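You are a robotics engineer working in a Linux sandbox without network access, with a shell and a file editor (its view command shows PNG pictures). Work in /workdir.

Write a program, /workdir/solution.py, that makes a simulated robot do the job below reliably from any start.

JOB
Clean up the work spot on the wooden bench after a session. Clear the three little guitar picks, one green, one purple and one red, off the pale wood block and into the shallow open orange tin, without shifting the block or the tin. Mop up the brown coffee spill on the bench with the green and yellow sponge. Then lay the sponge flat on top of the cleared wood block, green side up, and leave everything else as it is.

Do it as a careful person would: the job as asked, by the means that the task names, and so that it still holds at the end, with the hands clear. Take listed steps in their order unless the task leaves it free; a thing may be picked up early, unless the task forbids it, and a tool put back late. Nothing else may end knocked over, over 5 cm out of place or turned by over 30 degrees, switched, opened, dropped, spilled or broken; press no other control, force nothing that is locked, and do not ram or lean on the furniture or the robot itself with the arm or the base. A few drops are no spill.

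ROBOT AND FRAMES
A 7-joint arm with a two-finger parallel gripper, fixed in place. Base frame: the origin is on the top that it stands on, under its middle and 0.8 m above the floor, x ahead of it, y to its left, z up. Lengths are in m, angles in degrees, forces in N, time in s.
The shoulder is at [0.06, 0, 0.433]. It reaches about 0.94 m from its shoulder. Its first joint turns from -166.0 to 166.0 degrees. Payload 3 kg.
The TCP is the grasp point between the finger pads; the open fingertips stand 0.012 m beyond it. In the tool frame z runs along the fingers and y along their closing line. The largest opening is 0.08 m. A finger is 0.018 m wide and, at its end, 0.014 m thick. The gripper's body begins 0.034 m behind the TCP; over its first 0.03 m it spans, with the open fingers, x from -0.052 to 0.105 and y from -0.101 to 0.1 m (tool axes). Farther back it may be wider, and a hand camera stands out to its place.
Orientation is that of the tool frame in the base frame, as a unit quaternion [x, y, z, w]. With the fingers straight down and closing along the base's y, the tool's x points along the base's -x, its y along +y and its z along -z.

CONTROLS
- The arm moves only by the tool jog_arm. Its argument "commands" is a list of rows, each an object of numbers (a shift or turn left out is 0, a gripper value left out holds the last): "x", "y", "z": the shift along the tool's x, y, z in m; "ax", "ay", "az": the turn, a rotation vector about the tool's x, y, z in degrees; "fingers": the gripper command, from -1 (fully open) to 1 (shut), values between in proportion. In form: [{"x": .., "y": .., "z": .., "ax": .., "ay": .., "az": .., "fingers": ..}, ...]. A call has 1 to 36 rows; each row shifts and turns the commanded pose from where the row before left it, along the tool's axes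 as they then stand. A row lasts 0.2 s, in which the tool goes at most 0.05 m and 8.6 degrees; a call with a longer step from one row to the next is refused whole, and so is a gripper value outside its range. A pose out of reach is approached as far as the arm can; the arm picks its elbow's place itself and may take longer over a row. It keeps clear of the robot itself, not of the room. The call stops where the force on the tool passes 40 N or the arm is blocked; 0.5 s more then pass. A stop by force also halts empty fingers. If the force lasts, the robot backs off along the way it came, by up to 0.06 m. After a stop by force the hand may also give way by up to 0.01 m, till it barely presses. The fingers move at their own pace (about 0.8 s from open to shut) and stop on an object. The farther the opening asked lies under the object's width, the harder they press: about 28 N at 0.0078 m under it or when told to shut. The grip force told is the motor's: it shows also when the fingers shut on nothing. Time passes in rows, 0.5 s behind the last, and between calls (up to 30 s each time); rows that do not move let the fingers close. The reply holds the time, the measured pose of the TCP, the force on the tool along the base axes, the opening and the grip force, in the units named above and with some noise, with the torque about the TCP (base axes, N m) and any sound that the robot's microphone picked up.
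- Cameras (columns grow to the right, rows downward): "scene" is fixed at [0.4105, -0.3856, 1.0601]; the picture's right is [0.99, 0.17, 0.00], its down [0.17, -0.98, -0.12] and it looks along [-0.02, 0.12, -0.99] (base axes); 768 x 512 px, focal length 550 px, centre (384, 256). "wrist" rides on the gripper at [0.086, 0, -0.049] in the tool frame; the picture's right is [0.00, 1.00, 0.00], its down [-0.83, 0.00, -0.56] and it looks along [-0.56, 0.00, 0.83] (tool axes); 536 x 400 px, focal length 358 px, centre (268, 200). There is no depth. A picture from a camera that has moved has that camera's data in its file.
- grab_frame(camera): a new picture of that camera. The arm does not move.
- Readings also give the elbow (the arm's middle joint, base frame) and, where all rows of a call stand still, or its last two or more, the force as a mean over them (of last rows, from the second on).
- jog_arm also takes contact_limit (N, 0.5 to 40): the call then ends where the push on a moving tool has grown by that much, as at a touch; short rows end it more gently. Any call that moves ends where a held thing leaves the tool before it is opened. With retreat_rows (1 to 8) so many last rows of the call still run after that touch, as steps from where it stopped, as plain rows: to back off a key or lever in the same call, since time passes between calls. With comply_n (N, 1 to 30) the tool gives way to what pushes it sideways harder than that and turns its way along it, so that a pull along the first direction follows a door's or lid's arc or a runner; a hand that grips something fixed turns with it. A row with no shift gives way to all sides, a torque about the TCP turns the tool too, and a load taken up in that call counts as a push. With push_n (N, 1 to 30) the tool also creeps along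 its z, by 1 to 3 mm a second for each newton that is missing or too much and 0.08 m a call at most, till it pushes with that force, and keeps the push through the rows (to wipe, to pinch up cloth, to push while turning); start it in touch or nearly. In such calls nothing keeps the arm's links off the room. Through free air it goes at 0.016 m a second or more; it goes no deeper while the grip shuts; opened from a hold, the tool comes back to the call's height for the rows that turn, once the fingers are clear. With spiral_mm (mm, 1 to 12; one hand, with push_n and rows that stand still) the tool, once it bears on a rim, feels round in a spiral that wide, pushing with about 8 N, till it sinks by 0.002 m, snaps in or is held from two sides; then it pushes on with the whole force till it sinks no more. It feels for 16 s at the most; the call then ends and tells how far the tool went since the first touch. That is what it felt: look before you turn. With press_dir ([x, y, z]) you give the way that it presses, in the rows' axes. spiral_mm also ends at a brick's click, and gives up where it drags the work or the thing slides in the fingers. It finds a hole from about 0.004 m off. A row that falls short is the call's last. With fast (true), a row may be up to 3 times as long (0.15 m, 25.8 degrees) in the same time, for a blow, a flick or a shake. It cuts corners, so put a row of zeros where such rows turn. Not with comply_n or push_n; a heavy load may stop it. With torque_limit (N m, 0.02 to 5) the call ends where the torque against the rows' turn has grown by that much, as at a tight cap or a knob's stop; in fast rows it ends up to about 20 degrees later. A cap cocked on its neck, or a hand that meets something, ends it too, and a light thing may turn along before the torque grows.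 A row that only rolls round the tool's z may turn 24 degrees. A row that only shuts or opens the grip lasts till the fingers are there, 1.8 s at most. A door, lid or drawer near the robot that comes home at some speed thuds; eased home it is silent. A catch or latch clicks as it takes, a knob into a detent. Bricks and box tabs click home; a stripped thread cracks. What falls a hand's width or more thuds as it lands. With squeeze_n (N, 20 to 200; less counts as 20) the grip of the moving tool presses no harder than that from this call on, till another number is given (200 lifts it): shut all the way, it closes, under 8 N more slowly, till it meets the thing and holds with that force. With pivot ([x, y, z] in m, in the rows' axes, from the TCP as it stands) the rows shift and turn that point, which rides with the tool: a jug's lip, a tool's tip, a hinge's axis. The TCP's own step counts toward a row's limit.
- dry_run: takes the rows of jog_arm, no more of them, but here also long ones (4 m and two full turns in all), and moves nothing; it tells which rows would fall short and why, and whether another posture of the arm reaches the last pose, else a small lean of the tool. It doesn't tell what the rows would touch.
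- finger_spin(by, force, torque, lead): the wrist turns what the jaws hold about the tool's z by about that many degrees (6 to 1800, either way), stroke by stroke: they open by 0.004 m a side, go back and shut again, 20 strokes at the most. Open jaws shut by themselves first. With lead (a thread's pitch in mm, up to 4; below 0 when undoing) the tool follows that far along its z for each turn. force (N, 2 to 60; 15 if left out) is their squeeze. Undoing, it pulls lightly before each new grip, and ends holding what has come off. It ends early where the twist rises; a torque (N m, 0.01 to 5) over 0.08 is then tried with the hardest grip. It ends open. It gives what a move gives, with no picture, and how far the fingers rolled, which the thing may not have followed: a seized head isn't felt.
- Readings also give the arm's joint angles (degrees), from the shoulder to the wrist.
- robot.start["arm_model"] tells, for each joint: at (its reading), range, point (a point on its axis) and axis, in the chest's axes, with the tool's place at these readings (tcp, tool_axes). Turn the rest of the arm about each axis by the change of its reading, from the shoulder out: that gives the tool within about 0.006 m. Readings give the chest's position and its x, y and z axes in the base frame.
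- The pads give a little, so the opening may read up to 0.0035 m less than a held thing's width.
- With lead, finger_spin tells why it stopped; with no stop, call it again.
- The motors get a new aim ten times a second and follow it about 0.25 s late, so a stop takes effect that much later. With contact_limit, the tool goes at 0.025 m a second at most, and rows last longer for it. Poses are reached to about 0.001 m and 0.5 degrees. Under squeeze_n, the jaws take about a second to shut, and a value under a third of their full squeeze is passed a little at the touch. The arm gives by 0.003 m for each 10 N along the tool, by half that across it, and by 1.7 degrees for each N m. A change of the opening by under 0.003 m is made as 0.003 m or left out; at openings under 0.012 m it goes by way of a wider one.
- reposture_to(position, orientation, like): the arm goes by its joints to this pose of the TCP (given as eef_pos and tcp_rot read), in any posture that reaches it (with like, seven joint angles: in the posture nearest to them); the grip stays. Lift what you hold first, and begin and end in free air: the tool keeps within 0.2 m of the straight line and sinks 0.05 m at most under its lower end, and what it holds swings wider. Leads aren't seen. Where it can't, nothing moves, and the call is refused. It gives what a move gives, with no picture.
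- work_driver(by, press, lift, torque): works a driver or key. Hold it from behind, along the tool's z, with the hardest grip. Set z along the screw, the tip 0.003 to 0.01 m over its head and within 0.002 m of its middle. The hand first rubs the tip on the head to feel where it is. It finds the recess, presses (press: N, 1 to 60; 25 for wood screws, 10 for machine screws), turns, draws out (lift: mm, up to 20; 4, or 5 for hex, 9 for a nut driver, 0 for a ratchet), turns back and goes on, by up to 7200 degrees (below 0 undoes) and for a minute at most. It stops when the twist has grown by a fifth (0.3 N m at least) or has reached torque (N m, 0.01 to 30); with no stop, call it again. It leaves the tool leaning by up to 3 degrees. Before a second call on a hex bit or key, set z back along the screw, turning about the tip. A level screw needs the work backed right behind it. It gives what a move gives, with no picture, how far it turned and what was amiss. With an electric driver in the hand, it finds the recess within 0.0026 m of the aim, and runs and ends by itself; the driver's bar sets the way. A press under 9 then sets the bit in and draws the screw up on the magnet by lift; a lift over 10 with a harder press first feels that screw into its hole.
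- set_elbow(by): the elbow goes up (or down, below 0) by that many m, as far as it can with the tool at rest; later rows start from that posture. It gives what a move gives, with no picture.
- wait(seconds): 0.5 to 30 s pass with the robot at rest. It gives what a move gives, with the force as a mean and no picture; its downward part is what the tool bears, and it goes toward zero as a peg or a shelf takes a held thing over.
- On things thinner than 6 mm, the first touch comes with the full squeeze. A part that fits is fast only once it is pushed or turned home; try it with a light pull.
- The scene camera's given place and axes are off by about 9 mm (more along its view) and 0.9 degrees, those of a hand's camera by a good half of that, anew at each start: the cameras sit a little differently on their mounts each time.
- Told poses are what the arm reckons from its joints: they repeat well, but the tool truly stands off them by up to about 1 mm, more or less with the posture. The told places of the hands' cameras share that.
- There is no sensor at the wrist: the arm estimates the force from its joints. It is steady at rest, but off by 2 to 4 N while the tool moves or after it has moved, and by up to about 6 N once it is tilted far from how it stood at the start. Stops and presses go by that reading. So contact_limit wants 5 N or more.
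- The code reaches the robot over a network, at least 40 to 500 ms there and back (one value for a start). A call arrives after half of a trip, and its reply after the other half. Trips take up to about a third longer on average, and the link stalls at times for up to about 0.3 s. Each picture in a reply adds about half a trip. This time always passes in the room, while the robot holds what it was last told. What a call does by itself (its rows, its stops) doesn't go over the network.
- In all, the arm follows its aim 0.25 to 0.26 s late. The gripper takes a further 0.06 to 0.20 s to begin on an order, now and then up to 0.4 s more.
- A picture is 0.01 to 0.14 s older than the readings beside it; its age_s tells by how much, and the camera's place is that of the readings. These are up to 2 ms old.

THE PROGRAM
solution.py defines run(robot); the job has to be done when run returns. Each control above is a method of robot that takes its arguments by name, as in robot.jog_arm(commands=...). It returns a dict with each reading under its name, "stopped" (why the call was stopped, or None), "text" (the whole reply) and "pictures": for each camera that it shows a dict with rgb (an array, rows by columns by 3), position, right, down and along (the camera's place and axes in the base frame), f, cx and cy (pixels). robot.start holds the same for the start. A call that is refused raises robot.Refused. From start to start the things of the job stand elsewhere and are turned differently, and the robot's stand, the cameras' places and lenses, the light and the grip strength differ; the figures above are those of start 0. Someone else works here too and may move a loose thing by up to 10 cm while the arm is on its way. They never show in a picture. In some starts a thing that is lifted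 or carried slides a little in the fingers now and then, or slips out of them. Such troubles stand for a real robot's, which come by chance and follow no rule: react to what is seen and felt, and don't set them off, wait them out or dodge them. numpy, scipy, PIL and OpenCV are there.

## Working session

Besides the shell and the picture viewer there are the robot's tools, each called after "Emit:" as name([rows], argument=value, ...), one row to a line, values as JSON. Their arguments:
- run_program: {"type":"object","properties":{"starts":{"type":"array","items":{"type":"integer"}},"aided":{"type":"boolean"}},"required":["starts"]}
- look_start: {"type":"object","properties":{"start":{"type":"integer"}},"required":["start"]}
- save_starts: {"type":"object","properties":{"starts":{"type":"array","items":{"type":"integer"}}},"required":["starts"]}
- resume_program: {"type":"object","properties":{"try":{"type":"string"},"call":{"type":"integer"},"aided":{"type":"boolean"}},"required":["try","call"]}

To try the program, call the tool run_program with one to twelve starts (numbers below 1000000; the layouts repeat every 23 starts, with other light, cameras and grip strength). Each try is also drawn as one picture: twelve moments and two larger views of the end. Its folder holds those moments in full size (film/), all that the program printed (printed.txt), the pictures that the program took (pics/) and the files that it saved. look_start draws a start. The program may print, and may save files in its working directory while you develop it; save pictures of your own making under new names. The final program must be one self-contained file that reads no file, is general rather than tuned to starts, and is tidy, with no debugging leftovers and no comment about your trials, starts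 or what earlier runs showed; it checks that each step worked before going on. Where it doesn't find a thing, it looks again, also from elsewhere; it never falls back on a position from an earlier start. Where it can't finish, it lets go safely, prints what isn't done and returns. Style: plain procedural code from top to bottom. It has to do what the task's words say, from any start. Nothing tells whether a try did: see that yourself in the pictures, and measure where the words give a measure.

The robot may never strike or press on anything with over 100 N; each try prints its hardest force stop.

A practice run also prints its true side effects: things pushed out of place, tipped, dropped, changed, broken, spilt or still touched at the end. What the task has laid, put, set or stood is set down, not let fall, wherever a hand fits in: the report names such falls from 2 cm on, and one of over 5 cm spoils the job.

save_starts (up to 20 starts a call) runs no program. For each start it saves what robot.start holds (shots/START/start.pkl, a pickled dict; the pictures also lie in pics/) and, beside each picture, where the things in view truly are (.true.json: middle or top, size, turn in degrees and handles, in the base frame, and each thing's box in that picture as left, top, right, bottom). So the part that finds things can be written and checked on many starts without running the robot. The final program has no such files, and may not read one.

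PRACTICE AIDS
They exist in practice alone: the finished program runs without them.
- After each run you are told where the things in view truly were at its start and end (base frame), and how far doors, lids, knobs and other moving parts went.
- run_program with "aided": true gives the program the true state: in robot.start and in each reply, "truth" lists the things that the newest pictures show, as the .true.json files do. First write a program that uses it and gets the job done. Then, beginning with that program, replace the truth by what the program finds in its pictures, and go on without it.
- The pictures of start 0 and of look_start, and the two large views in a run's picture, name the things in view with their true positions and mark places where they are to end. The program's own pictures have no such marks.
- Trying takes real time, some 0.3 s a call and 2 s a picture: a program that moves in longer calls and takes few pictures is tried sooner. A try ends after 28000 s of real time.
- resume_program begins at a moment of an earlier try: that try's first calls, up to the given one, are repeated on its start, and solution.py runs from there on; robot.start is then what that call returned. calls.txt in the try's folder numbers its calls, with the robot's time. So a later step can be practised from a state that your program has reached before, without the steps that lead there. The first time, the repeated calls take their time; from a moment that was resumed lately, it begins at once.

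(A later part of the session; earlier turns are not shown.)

```bash
cd /workdir/work; cat p2_see.py
```

```text
# ---------------------------------------------------------------- plane geometry

def turn2(angle):
    c, s = np.cos(np.radians(angle)), np.sin(np.radians(angle))
    return np.array([[c, -s], [s, c]])


def towards(angle):
    return np.stack([np.cos(np.radians(angle)), np.sin(np.radians(angle))], -1)


def heading(vector):
    return np.degrees(np.arctan2(vector[..., 1], vector[..., 0]))


def distance(one, other):
    return np.linalg.norm(np.asarray(one)[..., :2] - np.asarray(other)[..., :2], axis=-1)


def wrap(angle, period=360.0):
    return (angle + period / 2) % period - period / 2


def at_height(points, z):
    points = np.asarray(points, float)
    return np.concatenate([points[..., :2], np.full(points.shape[:-1] + (1,), z)], -1)


def in_frame(thing, points):
    """Points in the axes of a thing, which is a dict with its middle "xy" and its "yaw"."""
    return (np.asarray(points)[..., :2] - thing["xy"]) @ turn2(thing["yaw"])


def from_frame(thing, points):
    return np.asarray(points) @ turn2(thing["yaw"]).T + thing["xy"]


def corners(thing, size, margin=0.0):
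    half = np.array(size[:2]) / 2 + margin
    return from_frame(thing, np.array([(-1, -1), (1, -1), (1, 1), (-1, 1)]) * half)


def outside(thing, size, points):
    """How far points lie outside a thing's rectangle; below 0 within it."""
    return (np.abs(in_frame(thing, points)) - np.array(size[:2]) / 2).max(-1)


def grid(*axes):
    return np.stack(np.meshgrid(*axes), -1).reshape(-1, len(axes))


def box_points(*ranges, spacing=0.017):
    return grid(*(np.linspace(low, high, int(np.ceil((high - low) / spacing)) + 1)
                  for low, high in ranges))


def sides_of(outline):
    """A convex, anticlockwise outline's outward normals and its sides' distances from 0."""
    sides = np.roll(outline, -1, 0) - outline
    normals = np.stack([sides[:, 1], -sides[:, 0]], 1) / np.linalg.norm(sides, axis=1)[:, None]
    return normals, (normals * outline).sum(1)


def outside_outline(outline, points):
    normals, distances = sides_of(outline)
    return (np.asarray(points)[..., :2] @ normals.T - distances).max(-1)


def area_of(outline):
    return cv2.contourArea(np.float32(outline * 1000)) / 1e6


def middle_of(outline):
    moments = cv2.moments(np.float32(outline * 1000))
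    return np.array([moments["m10"], moments["m01"]]) / max(moments["m00"], 1e-9) / 1000


# ---------------------------------------------------------------- pictures

def make_view(picture):
    """A picture as tint (two log colour ratios) and log brightness, with its camera."""
    logs = np.log(cv2.GaussianBlur(np.float32(picture["rgb"]), (0, 0), 0.9) + 4)
    tint = np.dstack([logs[..., 0] - logs[..., 1], logs[..., 1] - logs[..., 2]])
    light = logs.mean(2)
    woody = (np.linalg.norm(tint - WOOD_TINT, axis=2) < 0.17) & (light > 3.0)
    wood = np.median(tint[woody], 0) if woody.mean() > 0.05 else WOOD_TINT
    eye = np.array(picture["position"], float)
    axes = np.array([picture["right"], picture["down"], picture["along"]], float)
    return {"tint": np.float32(tint - wood), "light": light, "shown": np.ones(light.shape, bool),
            "told": (eye, axes), "eye": eye, "axes": axes, "f": picture["f"],
            "centre": np.array([picture["cx"], picture["cy"]]) - 0.5}


def remount(view, mount):
    """The view with its camera shifted (m) and turned (rad) in the camera's own axes."""
    eye, axes = view["told"]
    return dict(view, eye=eye + mount[:3] @ axes,
                axes=Rotation.from_rotvec(mount[3:]).as_matrix() @ axes)


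def to_pixels(view, points):
    local = (np.asarray(points) - view["eye"]) @ view["axes"].T
    return view["centre"] + view["f"] * local[..., :2] / np.maximum(local[..., 2:], 1e-3)


def to_plane(view, pixels, z):
    rays = at_height((np.asarray(pixels, float) - view["centre"]) / view["f"], 1.0) @ view["axes"]
    return view["eye"][:2] + rays[..., :2] * (z - view["eye"][2]) / np.minimum(rays[..., 2:], -1e-3)


def sample(view, image, points):
    """The image's values where the points show in it; 0 for points beyond its borders."""
    pixels = np.clip(np.round(to_pixels(view, points)), -1, 9999).astype(int)
    rows, columns = image.shape[:2]
    inside = (pixels >= 0).all(-1) & (pixels < (columns, rows)).all(-1)
    values = image[np.clip(pixels[..., 1], 0, rows - 1), np.clip(pixels[..., 0], 0, columns - 1)]
    values[~inside] = 0
    return values


def top_down(view, image, frame, z, half, step):
    """The image as seen from above, on the level z around a frame; rows run along its y."""
    count = 2 * int(round(half / step)) + 1
    cells = np.float32([(0, 0), (1, 0), (1, 1), (0, 1)]) * 10 + count // 2
    pixels = to_pixels(view, at_height(from_frame(frame, (cells - count // 2) * step), z))
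    warp = cv2.getPerspectiveTransform(cells, np.float32(pixels))
    return cv2.warpPerspective(np.float32(image), warp, (count, count),
                               flags=cv2.INTER_LINEAR | cv2.WARP_INVERSE_MAP)


def steepness(image):
    return np.sqrt(sum(cv2.Sobel(image, cv2.CV_32F, *way, scale=1 / 8) ** 2
                       for way in ((1, 0), (0, 1))).sum(2))


def patches(view, mask, z, least_area, gap=3):
    """The mask's patches with their outlines on the level z; "cut" if partly out of sight."""
    mask = mask & view["shown"]
    joined = cv2.morphologyEx(np.uint8(mask), cv2.MORPH_CLOSE, np.ones((gap, gap)))
    inner = ndimage.binary_erosion(view["shown"], iterations=gap)
    found = []
    for contour in cv2.findContours(joined, cv2.RETR_EXTERNAL, cv2.CHAIN_APPROX_NONE)[0]:
        outline = to_plane(view, contour[:, 0], z)
        own = inner[contour[:, 0, 1], contour[:, 0, 0]]
        if own.sum() < 8 or area_of(outline) < least_area:
            continue
        inside = cv2.drawContours(np.zeros_like(joined), [contour], 0, 1, -1) > 0
        middle, sides, yaw = cv2.minAreaRect(np.float32(outline * 1000))
        found.append({"xy": np.array(middle) / 1000, "yaw": yaw, "length": max(sides) / 1000,
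                      "area": area_of(outline), "outline": outline, "border": contour[own, 0],
                      "cut": not own.all(), "tint": np.median(view["tint"][inside & mask], 0)})
    return found


def bare_wood(view):
    """The mask of the large, even areas of bench or floor."""
    image = cv2.GaussianBlur(np.dstack([view["tint"], view["light"] * 0.3]), (0, 0), 1.6)
    even = (steepness(image) < 0.016) & (np.linalg.norm(image[..., :2], axis=2) < 0.3)
    labels, _ = ndimage.label(ndimage.binary_opening(even & view["shown"], np.ones((5, 5))))
    sizes = np.bincount(labels.ravel())
    tints = [np.bincount(labels.ravel(), image[..., part].ravel()) / sizes for part in (0, 1)]
    woody = (sizes > 2500) & (np.hypot(*tints) < 0.14) | (sizes > 20000)
    return ndimage.binary_closing(woody[labels] & (labels > 0), np.ones((7, 7)))


# ---------------------------------------------------------------- finding things in a picture

def fit_silhouette(view, patch, size, low, high):
    """The pose of a box whose part between two levels shows as the patch."""
    pixels = patch["border"][::max(1, len(patch["border"]) // 150)]
    layers = np.array([to_plane(view, pixels, z) for z in np.linspace(low, high, 3)])
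    grain = max(0.001, np.linalg.norm(at_height(patch["xy"], high) - view["eye"]) / view["f"])

    def misses(guess):
        return outside({"xy": guess[:2] * grain, "yaw": guess[2]}, size, layers).min(0) / grain

    middle = middle_of(layers[1]) / grain
    fit = min((least_squares(misses, [*middle, patch["yaw"] + turn], loss="soft_l1", max_nfev=40)
               for turn in (0, 90)), key=lambda fit: fit.cost)
    filled = min(1.0, patch["area"] / (0.9 * size[0] * size[1]))
    return {"xy": fit.x[:2] * grain, "yaw": fit.x[2], "z": high - size[2], "cut": patch["cut"],
            "misfit": np.mean(np.abs(fit.fun)) + (1 if patch["cut"] else 8) * (1 - filled)}


def best_fit(fits):
    return min((fit for fit in fits if fit["misfit"] < 3), key=lambda fit: fit["misfit"], default=None)


def see_sponge(view):
    """The sponge by its green face, on the bench or on the block."""
    red, yellow = view["tint"].transpose(2, 0, 1)
    fits = []
    for top in (SPONGE[2], SPONGE[2] + BLOCK[2]):
        for patch in patches(view, (red < -0.36) & (yellow > -0.35), top, 0.002):
            if patch["tint"][1] > -0.2 and patch["length"] < 0.15:
                fits.append(fit_silhouette(view, patch, SPONGE, top - SCOURER, top))
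    return best_fit(fits)


def see_tin(view):
    red, yellow = view["tint"].transpose(2, 0, 1)
    fits = []
    for orange in ((red > 0.2) & (yellow > -0.35), (red > 0.24) & (yellow < red - 0.08)):
        for patch in patches(view, orange, TIN[2], 0.003):
            if -0.52 < patch["tint"][1] - patch["tint"][0] < 0 and patch["length"] < 0.15:
                fits.append(fit_silhouette(view, patch, TIN, 0.0, TIN[2]))
    return best_fit(fits)


def see_spill(view):
    """The brown, dark, puddle-sized patch with bare wood around it."""
    red, yellow = view["tint"].transpose(2, 0, 1)
    brown = (red > 0.08) & (yellow > 0.1) & (red + yellow > 0.33)
    brown &= (yellow > red - 0.15) | (view["light"] < 2.9)
    bare = bare_wood(view)
    best, best_score = None, 0.0
    for patch in patches(view, brown, 0.0, 0.001, gap=9):
        hull = cv2.convexHull(np.float32(patch["outline"]))[:, 0].astype(float)
        spokes = patch["outline"] - patch["xy"]
        spokes *= 1 + 0.016 / np.linalg.norm(spokes, axis=1, keepdims=True).clip(0.005)
        ring = at_height(patch["xy"] + spokes, 0.0)
        ring = ring[sample(view, view["shown"], ring)]
        if patch["length"] > 0.13 or len(ring) < 20 or patch["tint"][1] < patch["tint"][0] - 0.26:
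            continue
        around = np.mean(sample(view, bare, ring))
        darker = (np.median(sample(view, view["light"], ring))
                  - np.median(sample(view, view["light"], at_height(patch["outline"], 0.0))))
        if around > 0.55 and darker > 0.2 and around * patch["area"] > best_score:
            best, best_score = dict(patch, outline=hull, z=0.0), around * patch["area"]
    return best


def see_stain(view, spill):
    """The points at the spill's place that are still browner than the wood around it."""
    span = np.arange(-1, 1, 0.002 / spill["length"]) * spill["length"]
    points = at_height(spill["xy"] + grid(span, span), 0.0)
    points = points[sample(view, view["shown"], points)]
    apart = outside_outline(spill["outline"], points)
    tints = sample(view, cv2.GaussianBlur(view["tint"], (0, 0), 2), points)
    ring = (apart > 0.008) & (apart < 0.03) & (np.linalg.norm(tints, axis=1) < 0.25)
    wood = np.percentile(tints[ring].sum(1), 85) if ring.sum() > 50 else 0.1
    stained = (tints.sum(1) > wood + 0.08) & (tints[:, 1] > tints[:, 0] - 0.1)
    return points[stained & (apart < 0.004), :2]


def even_regions(view, limit):
    """Labels of the areas of even tint, each grown up to the steepest change around it."""
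    tint = cv2.GaussianBlur(view["tint"], (0, 0), 0.9)
    labels, _ = ndimage.label(ndimage.binary_opening(steepness(tint) < limit, np.ones((2, 2))))
    grown = np.int32(labels)
    nearest = ndimage.distance_transform_edt(labels == 0, return_distances=False, return_indices=True)
    grown = grown[tuple(nearest)]
    means = np.stack([ndimage.mean(tint[..., c], labels, np.arange(labels.max() + 1)) for c in (0, 1)], 1)
    for _ in range(3):
        for shift in ((0, 1), (1, 0), (0, -1), (-1, 0)):
            other = np.roll(grown, shift, (0, 1))
            rows, columns = np.nonzero((other != grown) & (labels == 0))
            own, near = (np.linalg.norm(tint[rows, columns] - means[g[rows, columns]], axis=1)
                         for g in (grown, other))
            grown[rows[near < own], columns[near < own]] = other[rows[near < own], columns[near < own]]
    return grown, np.bincount(labels.ravel()), means


def pick_colour(tint):
    hue = heading(tint) % 360
    if np.linalg.norm(tint) < 0.16 or 0 < hue < 135:
        return None
    return "green" if hue < 245 else "purple" if hue < 291 else "red"


def fit_pick(view, pixels):
    """A pick's outline fitted to a region's border: its place, and its height by its size."""
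    level = BLOCK[2] + PICK_THICKNESS / 2
    points = to_plane(view, pixels, level)
    middle, drop = middle_of(points), view["eye"][2] - level
    flank = (middle - view["eye"][:2]) * PICK_THICKNESS / drop / 2
    normals, distances = sides_of(PICK_OUTLINE)

    def misses(guess):
        turned = normals @ turn2(guess[2]).T
        return ((points - middle - guess[:2] / 1000) @ turned.T - np.abs(turned @ flank)
                - distances * guess[3]).max(1) * 1000

    scale = np.sqrt(area_of(points) / area_of(PICK_OUTLINE))
    guesses = [np.array([0, 0, yaw, scale]) for yaw in range(0, 360, 10)]
    guesses.sort(key=lambda guess: np.std(misses(guess)))
    fit = min((least_squares(misses, guess, loss="cauchy", f_scale=0.3, x_scale=[1, 1, 5, 0.05],
                             max_nfev=25) for guess in guesses[:4]), key=lambda fit: fit.cost)
    scale = max(fit.x[3], 0.1)
    return {"pixel": to_pixels(view, at_height(middle + fit.x[:2] / 1000, level)), "yaw": fit.x[2],
            "z": view["eye"][2] - drop / scale, "misfit": np.mean(np.abs(fit.fun)) / scale,
            "whole": np.mean(fit.fun > -0.6 * scale)}


def see_picks(view, rough=False):
    """The pick-shaped patches of the picks' colours; rough lets less exact shapes pass."""
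    found = []
    for limit in (0.022, 0.04, 0.07):
        labels, core_sizes, tints = even_regions(view, limit)
        for label, box in enumerate(ndimage.find_objects(labels), 1):
            colour = pick_colour(tints[label])
            if box is None or colour is None or core_sizes[label] < 8:
                continue
            region = ndimage.binary_fill_holes(labels[box] == label)
            fine = cv2.resize(np.uint8(region), None, fx=4, fy=4, interpolation=cv2.INTER_NEAREST)
            border = max(cv2.findContours(fine, cv2.RETR_EXTERNAL, cv2.CHAIN_APPROX_NONE)[0], key=len)
            pixels = (border[::max(1, len(border) // 120), 0] - 1.5) / 4 + (box[1].start, box[0].start)
            points = to_plane(view, pixels, BLOCK[2] / 2)
            sides = cv2.minAreaRect(np.float32(points * 1000))[1]
            if not (0.00022 < area_of(points) < 0.0016 and max(sides) < 1.6 * min(sides)):
                continue
            ring = at_height(middle_of(points) + 0.026 * towards(np.arange(0, 360, 15)), BLOCK[2] / 2)
            if rough and np.mean(np.linalg.norm(sample(view, view["tint"], ring), axis=1) < 0.2) < 0.4:
                continue
            pick = fit_pick(view, pixels)
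            if pick["misfit"] < (1.6 if rough else 0.75):
                found.append(dict(pick, colour=colour, tint=tints[label]))
    picks = []
    for pick in sorted(found, key=lambda pick: pick["misfit"]):
        pick["xy"] = to_plane(view, pick["pixel"], BLOCK[2])
        if all(np.linalg.norm(pick["xy"] - other["xy"]) > 0.008 for other in picks):
            picks.append(pick)
    return picks


def see_tin_contents(view, tin):
    """How many picks lie in the tin, and the points of its floor that they cover."""
    floor = box_points(*((-side / 2 + TIN_WALL, side / 2 - TIN_WALL) for side in TIN[:2]), spacing=0.002)
    floor = from_frame(tin, floor)
    tints = sample(view, view["tint"], at_height(floor, TIN_FLOOR + PICK_THICKNESS))
    red, yellow = tints.T
    covered = (np.hypot(red, yellow) > 0.2) & ((red < 0.08) & (red + yellow < -0.2) | (yellow < red - 0.58))
    colours = [pick_colour(tint) for tint in tints[covered]]
    by_colour = sum(colours.count(colour) * 0.002 ** 2 > 0.00012 for colour in PICK_COLOURS)
    by_area = int(covered.sum() * 0.002 ** 2 / area_of(PICK_OUTLINE) + 0.6)
    return max(by_colour, by_area), floor[covered]


def edge_scores(view, frame, size, half, step):
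    """For each place around the frame: how well the picture shows a box's edges there."""
    length, width, height = size
    stack = np.dstack([view["tint"] * 1.5, view["light"], ndimage.binary_erosion(view["shown"], iterations=3)])
    stack = np.float32(stack)
    spots = np.arange(-int(round(half / step)), int(round(half / step)) + 1) * step
    eye = in_frame(frame, view["eye"])
    total = 0.0
    for z in (height - 0.001, 0.0):
        image = top_down(view, stack, frame, z, half, step)
        valid = cv2.erode(np.float32(image[..., 3] > 0.99), np.ones((3, 3)))
        for axis, reach, side in ((0, length / 2, width), (1, width / 2, length)):
            slope = cv2.Sobel(image[..., :3], cv2.CV_32F, 1 - axis, axis, scale=0.002 / 8 / step)
            slope = np.clip(slope, -0.15, 0.15) * valid[..., None]
            parts = int(np.ceil(side / 0.06))
            span = (side - 0.008) / parts / step
            window = (1, int(span) | 1) if axis == 0 else (int(span) | 1, 1)
            line = np.tanh(np.linalg.norm(cv2.blur(slope, window), axis=2) / 0.06)
            for sign in (-1, 1):
                facing = sign * (eye[axis] - spots) > reach if z == 0 else np.ones(len(spots))
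                for part in range(parts):
                    shift = np.array([sign * reach / step, (part - (parts - 1) / 2) * span])
                    shift = shift if axis == 0 else shift[::-1]
                    moved = cv2.warpAffine(line, np.float32([[1, 0, -shift[0]], [0, 1, -shift[1]]]),
                                           line.shape)
                    total = total + moved * (facing[None, :] if axis == 0 else facing[:, None])
    return total, spots


def fit_box(views, guess, size, reach, turn, allowed=None):
    """The pose within reach and turn of the guess at which the views best show the box's edges."""
    best = dict(guess)
    for step, yaw_step in ((0.002, 3.0), (0.001, 1.0)):
        start, best = best, dict(best, score=-1.0)
        for yaw in start["yaw"] + np.arange(-turn, turn + 0.1, yaw_step):
            frame = {"xy": start["xy"], "yaw": yaw}
            results = [edge_scores(view, frame, size, reach + size[0] / 2 + 0.008, step) for view in views]
            scores = (sum(result[0] for result in results) / len(views)).ravel()
            places = from_frame(frame, grid(results[0][1], results[0][1]))
            near = np.flatnonzero(np.linalg.norm(places - start["xy"], axis=1) <= reach)
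            if allowed is not None:
                near = near[allowed(places[near], yaw)]
            if len(near) and scores[near].max() > best["score"]:
                index = near[np.argmax(scores[near])]
                best = {"xy": places[index], "yaw": yaw, "score": float(scores[index])}
        reach, turn = 0.004, 2.0
    return best
```

```bash
cd /workdir/work; cat p4_job.py
```

```text
# ---------------------------------------------------------------- the block and the cameras

def pick_clusters(view):
    """Groups of differently coloured, pick-like patches that could share the block, best first."""
    picks = [pick for pick in see_picks(view, rough=True) if 0.2 < distance(pick["xy"], SHOULDER) < 0.9]
    clusters = []
    for pick in picks:
        near = [other for other in picks[::-1] if distance(other["xy"], pick["xy"]) < 0.085]
        members = list({other["colour"]: other for other in near}.values())
        clusters.append({"xy": np.mean([member["xy"] for member in members], 0), "picks": members,
                         "score": sum(2 - member["misfit"] for member in members)})
    clusters.sort(key=lambda cluster: -cluster["score"])
    return [cluster for index, cluster in enumerate(clusters)
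            if all(distance(cluster["xy"], other["xy"]) > 0.08 for other in clusters[:index])]


def fit_mount(views, sightings):
    """The shift and turn of the hand's camera at which all views agree on the picks' places."""
    spread = np.array([0.005] * 3 + [0.009] * 3)

    def misses(mount):
        result = [mount / spread]
        for colour in PICK_COLOURS:
            places = np.array([to_plane(remount(view, mount), pick["pixel"], BLOCK[2] + PICK_THICKNESS / 2)
                               for view, picks in zip(views, sightings)
                               for pick in picks if pick["colour"] == colour])
            if len(places) > 2:
                result.append((places - np.median(places, 0)).ravel() / 0.0003)
        return np.concatenate(result)

    fit = least_squares(misses, np.zeros(6), loss="soft_l1", x_scale=spread)
    fit = least_squares(misses, fit.x, loss="cauchy", f_scale=2.0, x_scale=spread)
    agreeing = np.abs(fit.fun[6:]) < 2.5
    return fit.x if agreeing.sum() >= 8 and agreeing.mean() > 0.7 else None


def picks_on_block_level(view):
    return [pick for pick in see_picks(view) if BLOCK[2] / 2 < pick["z"] < BLOCK[2] + 0.025]


def survey_block(job, xy):
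    """Look at the picks from four sides, to set the hand's camera right and find the block."""
    views, sightings = [], []
    for twist, height in ((180, 0.16), (95, 0.12), (190, 0.075), (275, 0.12)):
        views.append(look_at(job, xy, BLOCK[2], height, twists=[twist]))
        sightings.append(picks_on_block_level(views[-1]))
        if not sightings[0]:
            return None
        if len(sightings[-1]) >= len(sightings[0]):
            xy = np.mean([pick["xy"] for pick in sightings[-1]], 0)
    mount = fit_mount(views, sightings)
    if mount is None:
        return None
    job["mount"] = mount
    views = [remount(view, mount) for view in views]
    last = max(reversed(range(len(views))), key=lambda index: len(sightings[index]))
    places = {pick["colour"]: to_plane(views[last], pick["pixel"], BLOCK[2]) for pick in sightings[last]}

    def under_picks(middles, yaw):
        return np.all([outside({"xy": place, "yaw": yaw}, BLOCK, middles) < 0 for place in places.values()], 0)

    guess = {"xy": np.mean(list(places.values()), 0), "yaw": 0.0}
    job["block"] = dict(fit_box(views, guess, BLOCK, 0.075, 90, under_picks), z=0.0)
    return views, places


def survey(job):
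    """Find the block by the picks on it, and the other things roughly."""
    start = job["robot"].start
    start_view = scene_view(job, start["pictures"]["scene"], start)
    job["scene_middle"] = to_plane(start_view, start_view["centre"], 0.0)
    result = None
    for view in itertools.chain([start_view], far_views(job, None)):
        for cluster in pick_clusters(view)[:2]:
            travel(job, np.array([*cluster["xy"], HIGH, heading(cluster["xy"] - SHOULDER[:2]) + 180, 0]))
            result = survey_block(job, cluster["xy"])
            if result is not None:
                break
        if result is not None:
            break
    else:
        raise Unfinished("the picks weren't found")
    views, places = result
    shifts = [places[pick["colour"]] - pick["xy"] for pick in cluster["picks"] if pick["colour"] in places]
    if "arm" in view and shifts and np.linalg.norm(np.median(shifts, 0)) < 0.05:
        job["scene_shift"] = at_height(np.median(shifts, 0), 0.0)
    job["calibrated"] = True
    start_view = scene_view(job, start["pictures"]["scene"], start)
    for view in [start_view, *views]:
        note_free_space(job, view)
    for view in (start_view, look(job, "scene")):
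        for name, see in (("tin", see_tin), ("sponge", see_sponge), ("spill", see_spill)):
            thing = see(view)
            if thing is not None and job[name] is None:
                job[name] = dict(thing, z=0.0)


def find_block(job):
    """Find the cleared block anew by its edges."""
    for _ in range(3):
        aim = job["block"]
        views = [look_at(job, aim["xy"], BLOCK[2], 0.16, twists=[twist]) for twist in (270, 180, 95)]
        job["block"] = dict(fit_box(views, aim, BLOCK, 0.11, 45), z=0.0)
        if distance(job["block"]["xy"], aim["xy"]) < 0.02:
            return
    raise Unfinished("the block wasn't found")


# ---------------------------------------------------------------- the picks

def loose_picks(job, view, rough=False):
    """The picks outside the tin that the view shows, each on the block or on the bench."""
    picks = []
    for pick in see_picks(view, rough):
        on_block = to_plane(view, pick["pixel"], BLOCK[2] + PICK_THICKNESS / 2)
        on_bench = to_plane(view, pick["pixel"], PICK_THICKNESS / 2)
        in_tin = outside(job["tin"], TIN, to_plane(view, pick["pixel"], TIN_FLOOR)) < 0
        if pick["z"] > BLOCK[2] / 2 and outside(job["block"], BLOCK, on_block) < 0.004:
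            picks.append(dict(pick, xy=on_block, z=BLOCK[2]))
        elif not in_tin and (rough or abs(pick["z"]) < BLOCK[2] / 2):
            picks.append(dict(pick, xy=on_bench, z=0.0))
    return picks


def search_picks(job):
    """Look for picks that have got astray."""
    checked = []
    for view in far_views(job, (job["block"]["xy"] + job["tin"]["xy"]) / 2):
        for glimpse in loose_picks(job, view, rough=True):
            xy = glimpse["xy"]
            if distance(xy, job["block"]["xy"]) < 0.45 and all(distance(xy, old) > 0.04 for old in checked):
                checked.append(xy)
                picks = loose_picks(job, look_at(job, xy, 0.0, 0.15))
                if picks:
                    return picks
    return []


def plan_pinch(job, pick, picks):
    """The best way to take a pick by its edges: the pose, the pick's width there, and a cost."""
    outline = from_frame(pick, PICK_OUTLINE)
    neighbours = [from_frame(other, PICK_OUTLINE) for other in picks if other is not pick]
    poses, widths, costs = [], [], []
    for yaw in pick["yaw"] + np.arange(1, 360, 2.0):
        frame = {"xy": pick["xy"], "yaw": yaw}
        along, across = in_frame(frame, outline).T
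        touching = (across < across.min() + 0.0006, across > across.max() - 0.0006)
        frame["xy"] = from_frame(frame, (np.mean([along[side].mean() for side in touching]),
                                         (across.min() + across.max()) / 2))
        tips = from_frame(frame, finger_points(np.ptp(across) + 0.007)[:, :2])
        room = min((outside_outline(other, tips).min() for other in neighbours), default=1.0)
        # Parallel to one of its long flanks a pick sits firmest.
        skew = abs(wrap(yaw + 90 - pick["yaw"], 180))
        cost = np.interp(skew, (0, 23, 34, 60, 72, 90), (1.0, 0, 2.5, 4, 2.5, 2))
        cost += np.interp(room, (-0.01, 0, 0.002, 0.005), (30, 8, 2, 0))
        cost += sum(3 for colour, failed in job["failed"] if colour == pick["colour"] and abs(wrap(yaw - failed, 180)) < 12)
        if pick["z"] > 0:
            overhang = outside(job["block"], BLOCK, tips).reshape(2, -1).min(1).max()
            cost += np.interp(overhang, (-0.005, 0.002), (0, 1.5))
        poses.append([*frame["xy"], pick["z"] + FINGERTIP, yaw, 0])
        widths.append(np.ptp(across))
        costs.append(cost)
    poses = np.array(poses)
    ignore = ("block",) if pick["z"] > 0 else ()
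    costs = np.array(costs) + turning_cost(job, poses) + pick["misfit"]
    costs += rate_poses(job, poses, finger_points(0.032), ignore, lift=0.006) / 2
    best = np.argmin(costs)
    return poses[best], widths[best], costs[best]


def take_pick(job, picks):
    """Pinch the pick that is easiest to take and lift it; tells whether it is held."""
    pick = min(picks, key=lambda pick: plan_pinch(job, pick, picks)[2])
    for attempt in range(4):
        pose, width, cost = plan_pinch(job, pick, picks)
        if np.isinf(cost):
            raise Unfinished("the fingers can't get at a pick")
        hover = from_polar(into_reach(to_polar(raised(pose, 0.05)[None])))[0]
        if attempt and distance(hover, job["pose"]) < 0.008 and abs(wrap(hover[3] - job["pose"][3])) < 10:
            break
        travel(job, hover)
        picks = loose_picks(job, look(job))
        if not picks:
            return False
        pick = min(picks, key=lambda other: distance(other["xy"], pick["xy"]))
    else:
        return False
    set_opening(job, width + 0.007)
    move(job, [raised(pose, 0.007)], step=0.02)
    touched = touch_down(job, raised(pose, 0.006), pose[2] - 0.005, 0.001)
    if touched and job["pose"][2] > pose[2] + 0.0008:
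        touched = touch_down(job, raised(pose, job["pose"][2] - pose[2]), pose[2] - 0.005, 0.001)
    if touched and job["pose"][2] < pose[2] + 0.003:
        # A hard squeeze would make the pick jump out, so the fingers close only a little under its width.
        set_opening(job, width - 0.0034)
        if job["reading"]["gripper_force"] < 5 and width > 0.026:
            set_opening(job, 0.021)
    if is_gripping(job):
        points = (at_height(from_frame(pick, PICK_OUTLINE), pick["z"]) - pose[:3]) @ tool_axes(pose)
        job["held"] = {"name": "pick", "points": points, "from": pose}
    else:
        set_opening(job, width + 0.007)
    rise(job, 0.03)
    if job["held"] is None:
        job["failed"].append((pick["colour"], pose[3]))
    return job["held"] is not None


def plan_release(job, covered):
    """The pose at which the held pick is let go: low in the tin, and beside the others if it can be."""
    tin = job["tin"]
    options = grid(np.linspace(-0.028, 0.028, 9), np.linspace(-0.021, 0.021, 7), (0.002, 0.011),
                   np.arange(0, 360, 15), (0, -12, 15, 25))
    poses = np.column_stack([from_frame(tin, options[:, :2]), 0 * options[:, 2],
                             tin["yaw"] + options[:, 3], options[:, 4]])
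    parts = np.vstack([finger_points(job["opening"] + 0.011), job["held"]["points"]])
    placed = place_points(poses, parts)
    poses[:, 2] = TIN_FLOOR + options[:, 2] - placed[..., 2].min(1)
    room = -outside(tin, TIN, placed).max(1) - TIN_WALL
    fits = room > 0.003
    poses, options, room = poses[fits], options[fits], room[fits]
    costs = np.abs(poses[:, 4]) / 12 + options[:, 2] / 0.006 + np.interp(room, (0.003, 0.007), (1.5, 0))
    if len(covered):
        apart = distance(poses[:, None], covered[None]).min(1)
        costs += np.interp(apart, (0, 0.016), (2.5, 0))
    costs += np.interp(distance(poses, tin["xy"]), (0, 0.025), (0.5, 0))
    costs += turning_cost(job, poses) + rate_poses(job, poses, parts, ("tin",), lift=0.025)
    if np.isinf(costs.min()):
        raise Unfinished("the hand can't get into the tin")
    return poses[np.argmin(costs)]


def check_tin(job):
    tin = find(job, "tin", see_tin)
    job["in_tin"], covered = see_tin_contents(tin["view"], tin)
    return covered


def put_pick(job):
    """Set the held pick down in the tin."""
    for _ in range(3):
        covered = check_tin(job)
        if job["held"] is None or not is_gripping(job):
            break
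        pose = plan_release(job, covered)
        travel(job, raised(pose, 0.06))
        if job["held"] is None:
            break
        move(job, [raised(pose, 0.025)])
        if not touch_down(job, raised(pose, 0.024), pose[2], 0.005) or job["pose"][2] < pose[2] + 0.006:
            job["delivered"] += is_gripping(job)
            set_opening(job, job["opening"] + 0.011)
            job["held"] = None
        rise(job, 0.025)
        rise(job, 0.035)
        if job["held"] is None:
            break
    else:
        raise Unfinished("the pick can't be set down in the tin")
    job["held"] = None
    set_opening(job, OPEN)
    check_tin(job)


def clear_picks(job):
    check_tin(job)
    for _ in range(14):
        picks = loose_picks(job, look_at(job, job["block"]["xy"], BLOCK[2], 0.12))
        if not picks and job["in_tin"] < len(PICK_COLOURS):
            picks = search_picks(job)
        if not picks:
            if max(job["in_tin"], job["delivered"]) < len(PICK_COLOURS):
                raise Unfinished("a pick wasn't found")
            return
        if take_pick(job, picks):
            put_pick(job)
        else:
            set_opening(job, OPEN)
    raise Unfinished("a pick won't stay in the fingers")


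# ---------------------------------------------------------------- the sponge

def sponge_points(pitch):
    """A sponge that is held with this pitch, in the tool's axes."""
    points = box_points((-SPONGE[0] / 2, SPONGE[0] / 2), (-SPONGE[1] / 2, SPONGE[1] / 2),
                        (-SPONGE_HOLD, SPONGE[2] - SPONGE_HOLD), spacing=0.015)
    return points @ tool_axes(np.array([0, 0, 0, 0, pitch], float))


def plan_grasp(job, sponge, pitch_costs):
    """The best pose to hold a sponge across its width, with one of these pitches, and its cost."""
    options = grid((0, 180), list(pitch_costs))
    poses = np.array([[*sponge["xy"], sponge["z"] + SPONGE_HOLD, sponge["yaw"] + turn, pitch]
                      for turn, pitch in options], float)
    costs = rate_poses(job, poses, finger_points(OPEN), ("sponge",)) + turning_cost(job, poses)
    costs += [pitch_costs[pitch] for _, pitch in options]
    return poses[np.argmin(costs)], costs.min()


def plan_drag(job, pitch_costs):
    """Two poses between which the fingertips draw the sponge to where it can be grasped."""
    sponge, best, best_cost = job["sponge"], None, np.inf
    # The way to any of these places stays on the bench.
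    aims = [job[name]["xy"] for name in ("block", "tin", "spill")]
    for aim in aims + [(one + other) / 2 for one, other in itertools.combinations(aims, 2)]:
        way = towards(heading(aim - sponge["xy"]))
        inward = np.abs(way @ turn2(sponge["yaw"])) / (np.array(SPONGE[:2]) / 2 - 0.014)
        spot = sponge["xy"] + way / inward.max()
        for length in (0.05, 0.07, 0.09, 0.12):
            cost = plan_grasp(job, dict(sponge, xy=sponge["xy"] + way * (length - 0.015)), pitch_costs)[1]
            slide = np.array([[*sponge["xy"] + way * part, SPONGE_HOLD, sponge["yaw"], 0]
                              for part in np.linspace(0.01, length, 6)])
            hit, risk = clashes(job, slide, sponge_points(0), 0.012, ("sponge",))
            cost = min(cost, 12) + 50 * hit.any() + np.sqrt(risk.max()) + length / 0.05
            if cost > best_cost:
                continue
            starts = np.array([[*spot, SPONGE[2] + FINGERTIP - 0.005, yaw, pitch]
                               for yaw in range(0, 360, 15) for pitch in (0, 15, 25, 35)])
            ends = starts + (*way * length, 0, 0, 0)
            costs = cost + starts[:, 4] / 25 + turning_cost(job, starts)
            costs += sum(rate_poses(job, poses, finger_points(0.012), ("sponge",), 0.02) / 2 for poses in (starts, ends))
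            if costs.min() < best_cost:
                best, best_cost = (starts[np.argmin(costs)], ends[np.argmin(costs)]), costs.min()
    if best_cost > 50:
        raise Unfinished("the hand can't get at the sponge")
    return best


def drag_sponge(job, pitch_costs):
    start, end = plan_drag(job, pitch_costs)
    set_opening(job, 0.012)
    travel(job, raised(start, 0.045))
    move(job, [raised(start, 0.018)])
    touch_down(job, raised(start, 0.017), start[2] - 0.003, 0.003)
    move(job, [raised(end, job["pose"][2] - end[2])], step=0.008)
    rise(job, 0.04)
    set_opening(job, OPEN)
    job["sponge"]["xy"] = job["sponge"]["xy"] + end[:2] - start[:2]


def take_sponge(job, pitch_costs):
    """Grasp the sponge and lift it, first drawing it out if the hand can't get round it."""
    set_opening(job, OPEN)
    for _ in range(8):
        sponge = find(job, "sponge", see_sponge)
        pose, cost = plan_grasp(job, sponge, pitch_costs)
        if np.isinf(cost):
            drag_sponge(job, pitch_costs)
            continue
        travel(job, raised(pose, 0.07))
        seen = see_sponge(look(job))
        if seen is None or distance(seen["xy"], sponge["xy"]) > 0.007 or abs(wrap(seen["yaw"] - sponge["yaw"], 180)) > 7:
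            job["sponge"] = seen or sponge
            continue
        move(job, [raised(pose, 0.035)])
        if not touch_down(job, raised(pose, 0.034), pose[2], 0.005) or job["pose"][2] < pose[2] + 0.004:
            set_opening(job, SPONGE_SQUEEZED)
        if is_gripping(job):
            job["held"] = {"name": "sponge", "points": sponge_points(pose[4]), "from": pose}
            job["sponge"] = None
        else:
            set_opening(job, OPEN)
        rise(job, 0.035)
        if job["held"] is not None:
            return
        job["sponge"] = sponge
        set_opening(job, OPEN)
    raise Unfinished("the sponge can't be grasped")


def lost_sponge(job):
    """Whether the sponge has slipped out; then it is to be looked for under the hand."""
    if job["held"] is not None and is_gripping(job):
        return False
    job["held"] = None
    if job["sponge"] is None:
        job["sponge"] = {"xy": job["pose"][:2].copy(), "yaw": job["pose"][3], "z": 0.0}
        rise(job, 0.05)
        set_opening(job, OPEN)
    return True


def set_sponge_down(job, pose):
    """Lower the sponge to the pose and let go if it comes to rest there; tells whether it did."""
    travel(job, raised(pose, 0.03))
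    if lost_sponge(job):
        return False
    level = pose[2] - SPONGE_HOLD
    rests = touch_down(job, raised(pose, 0.029), level + FINGERTIP + 0.002, 0.004)
    rests = rests and job["pose"][2] < pose[2] + 0.018
    if rests:
        set_opening(job, OPEN)
        job["held"], job["sponge"] = None, {"xy": pose[:2], "yaw": pose[3], "z": level}
    rise(job, 0.04)
    return rests


def on_block(job):
    return dict(job["block"], z=BLOCK[2])


# ---------------------------------------------------------------- the spill

def plan_wipe(job, stain, pitch):
    """A loop of poses that rubs the sponge over all of the stain's points, and its cost."""
    parts = np.vstack([sponge_points(pitch), finger_points(SPONGE_SQUEEZED)])
    middle = (stain.min(0) + stain.max(0)) / 2
    shifts = grid(*[np.linspace(-0.024, 0.024, 5)] * 2)
    shifts = shifts[np.argsort(np.linalg.norm(shifts, axis=1), kind="stable")]
    spokes, parts_of_way = towards(np.arange(0, 360, 30)), np.linspace(0, 1, 6)
    best, best_cost = None, np.inf
    for yaw in np.arange(0, 360, 15):
        def poses_at(places):
            return np.column_stack([places, np.tile((SPONGE_HOLD - 0.004, yaw, pitch), (len(places), 1))])

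        free = np.isfinite(rate_poses(job, poses_at(middle + shifts), parts, ("sponge",)))
        if not free.any():
            continue
        home, frame = middle + shifts[np.argmax(free)], {"xy": middle, "yaw": yaw}
        local = in_frame(frame, stain)
        rim = local[(local @ spokes.T).argmax(0)]
        ends = from_frame(frame, rim - np.clip(rim, (-0.028, -0.016), (0.028, 0.016)) + 0.008 * spokes)
        rays = home + (ends - home)[:, None] * parts_of_way[:, None]
        costs = rate_poses(job, poses_at(rays.reshape(-1, 2)), parts, ("sponge",), 0.0).reshape(rays.shape[:2])
        last = np.cumprod(np.isfinite(costs), 1).sum(1) - 1
        loop = rays[np.arange(len(rays)), last]
        rubs = sum(outside({"xy": place, "yaw": yaw}, SPONGE, stain) < -0.006 for place in loop)
        path = poses_at(np.vstack([home, loop]))
        cost = 150 * np.mean(1 - np.minimum(rubs, 3) / 3) + costs[np.arange(len(rays)), last].mean() / 2
        cost += turning_cost(job, path[0]) / 2
        if cost < best_cost:
            best, best_cost = path, cost
    return best, best_cost


def wipe(job, path):
    home, loop = path[0], list(path[1:])
    travel(job, raised(home, 0.035))
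    if lost_sponge(job):
        return
    touch_down(job, raised(home, 0.034), FINGERTIP + 0.004, 0.004)
    for _ in range(3):
        if not is_gripping(job):
            break
        poses = [raised(pose, job["pose"][2] - pose[2]) for pose in loop * 2 + [home]]
        down = [float(value) for value in np.array([0, 0, -1]) @ tool_axes(home)]
        follow(job, poses, step=0.014, push_n=6, press_dir=down)
    move(job, [raised(home, 0.035)], step=0.02)


def remaining_stain(job):
    """The points of the spill's place that are still stained; the sponge hides half of each view."""
    spill, stain = job["spill"], []
    for slant in (9.0, 22.0):
        stain.append(see_stain(look_at(job, spill["xy"], 0.0, 0.17, slant=slant), spill))
    return np.vstack(stain)


def mop_spill(job):
    spill = find(job, "spill", see_spill)
    stain = box_points(*zip(spill["outline"].min(0), spill["outline"].max(0)), spacing=0.004)
    stain = stain[outside_outline(spill["outline"], stain) < 0.002]
    for _ in range(5):
        if job["held"] is None:
            costs = {pitch: plan_wipe(job, stain, pitch)[1] + abs(pitch) / 12 for pitch in SPONGE_PITCHES
                     if np.isfinite(plan_grasp(job, on_block(job), {pitch: 0})[1])}
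            if np.isinf(min(costs.values(), default=np.inf)):
                raise Unfinished("the sponge can't be brought to the spill")
            take_sponge(job, {pitch: cost for pitch, cost in costs.items() if cost < min(costs.values()) + 3})
        path, _ = plan_wipe(job, stain, job["held"]["from"][4])
        if path is None:
            raise Unfinished("the sponge can't be brought to the spill")
        job["rest"] = raised(path[0], 0.004)
        wipe(job, path)
        if lost_sponge(job):
            continue
        stain = remaining_stain(job)
        lost_sponge(job)
        if len(stain) < 12:
            return
    raise Unfinished("a stain is left")


# ---------------------------------------------------------------- the sponge on the block

def block_is_still_there(job, pose):
    """Check the block's edges in the strips of two views that the held sponge leaves free."""
    block, twist = job["block"], to_polar(pose)[3]
    frame = {"xy": block["xy"], "yaw": pose[3]}
    views = [look_at(job, from_frame(frame, spot), BLOCK[2], 0.14, twists=[twist], slant=15.0)
             for spot in ((-0.06, 0.04), (0.06, -0.04))]
    here, anywhere = (fit_box(views, block, BLOCK, reach, 6) for reach in (0.008, 0.06))
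    return here["score"] > max(2.5, anywhere["score"] - 0.5)


def lay_sponge(job):
    block_is_fresh = False
    for _ in range(7):
        if job["held"] is None:
            sponge = find(job, "sponge", see_sponge)
            along, across = np.abs(in_frame(job["block"], sponge["xy"]))
            askew = abs(wrap(sponge["yaw"] - job["block"]["yaw"], 180))
            if sponge["z"] > BLOCK[2] / 2 and along < 0.025 and across < 0.008 and askew < 12:
                return
            if sponge["z"] < BLOCK[2] / 2:
                find_block(job)
                block_is_fresh = True
            take_sponge(job, {pitch: abs(pitch) / 12 for pitch in SPONGE_PITCHES
                              if np.isfinite(plan_grasp(job, on_block(job), {pitch: 0})[1])})
        pose, cost = plan_grasp(job, on_block(job), {job["held"]["from"][4]: 0})
        laid = (np.isfinite(cost) and (block_is_fresh or block_is_still_there(job, pose))
                and set_sponge_down(job, pose))
        if not laid and not lost_sponge(job):
            set_sponge_down(job, np.append(job["rest"][:4], job["held"]["from"][4]))
    raise Unfinished("the sponge doesn't stay on the block")


# ---------------------------------------------------------------- the job

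def last_check(job):
    check_tin(job)
    if max(job["in_tin"], job["delivered"]) < len(PICK_COLOURS):
        raise Unfinished("a pick is missing from the tin")


def let_go(job):
    """Put back whatever is held, and raise the open hand."""
    if job["held"] is not None and is_gripping(job):
        pose = job["held"]["from"]
        travel(job, raised(pose, 0.03))
        touch_down(job, raised(pose, 0.029), pose[2] - 0.004, 0.004)
        set_opening(job, min(OPEN, job["opening"] + 0.04))
    job["held"] = None
    rise(job, max(0.0, 0.06 - job["pose"][2]))
    rise(job, max(0.0, 0.2 - job["pose"][2]))


def run(robot):
    job = {"robot": robot, "opening": OPEN, "held": None, "calibrated": False,
           "mount": np.zeros(6), "scene_shift": np.zeros(3),
           "heights": np.full(MAP_COUNT[0] * MAP_COUNT[1], MAP_LEVELS[-1]),
           "block": None, "tin": None, "sponge": None, "spill": None,
           "in_tin": 0, "delivered": 0, "failed": []}
    take_reading(job, robot.start)
    steps = [(survey, "finding the things"), (clear_picks, "putting the picks into the tin"),
             (mop_spill, "mopping up the spill"), (lay_sponge, "laying the sponge on the block"),
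             (last_check, "the last check")]
    try:
        while steps:
            steps[0][0](job)
            steps.pop(0)
        print("Done: the picks are in the tin, the spill is mopped up and the sponge lies on the block.")
    except (Unfinished, robot.Refused) as trouble:
        print(f"Stopped, as {trouble}. Not done: " + "; ".join(name for _, name in steps) + ".")
    try:
        let_go(job)
    except (Unfinished, robot.Refused) as trouble:
        print(f"The hand couldn't be drawn back, as {trouble}.")
```

```bash
cd /workdir; ls runs/008_start8/pics; cat runs/008_start8/calls.txt | tail -8; cat work/mont.py; python3 work/mont.py runs/008_start8/pics 3 0.9 $(ls runs/008_start8/pics | grep png | sed 's/.png//' | tail -9)
```

```text
000_scene.json
000_scene.png
000_wrist.json
000_wrist.png
004_wrist.json
004_wrist.png
006_wrist.json
006_wrist.png
010_wrist.json
010_wrist.png
013_wrist.json
013_wrist.png
014_scene.json
014_scene.png
016_wrist.json
016_wrist.png
019_wrist.json
019_wrist.png
020_scene.json
020_scene.png
023_scene.json
023_scene.png
026_wrist.json
026_wrist.png
15 34.4 s grab_frame
16 40.1 s jog_arm
17 40.4 s grab_frame
18 46.2 s jog_arm
19 46.5 s grab_frame
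20 50.4 s jog_arm
21 51.4 s jog_arm
22 52.3 s jog_arm
import sys,cv2,numpy as np,glob,os
def mont(files,out,cols=3,gamma=0.6,scale=1):
    ims=[]
    for f in files:
        im=cv2.imread(f); im=(255*(im/255.)**gamma).astype('u1')
        im=cv2.resize(im,None,fx=scale,fy=scale,interpolation=cv2.INTER_AREA if scale<1 else cv2.INTER_CUBIC)
        cv2.putText(im,os.path.basename(f)[:-4],(5,18),0,0.55,(0,255,255),1); ims.append(im)
    h=max(i.shape[0] for i in ims); w=max(i.shape[1] for i in ims)
    ims=[cv2.copyMakeBorder(i,0,h-i.shape[0],0,w-i.shape[1],0) for i in ims]
    while len(ims)%cols: ims.append(ims[0]*0)
    cv2.imwrite(out,np.vstack([np.hstack(ims[i:i+cols]) for i in range(0,len(ims),cols)]))
if __name__=='__main__':
    d=sys.argv[1]; cols=int(sys.argv[2]); sc=float(sys.argv[3])
    fs=[]
    for n in sys.argv[4:]: fs+=sorted(glob.glob(f'{d}/{n}*.png'))
    mont(fs,'/workdir/work/o.png',cols,scale=sc)
```

```bash
cd /workdir; python3 work/mont.py runs/008_start8/pics 3 0.9 000_scene 014 016 019 023 026
```

```text
(no output)
```

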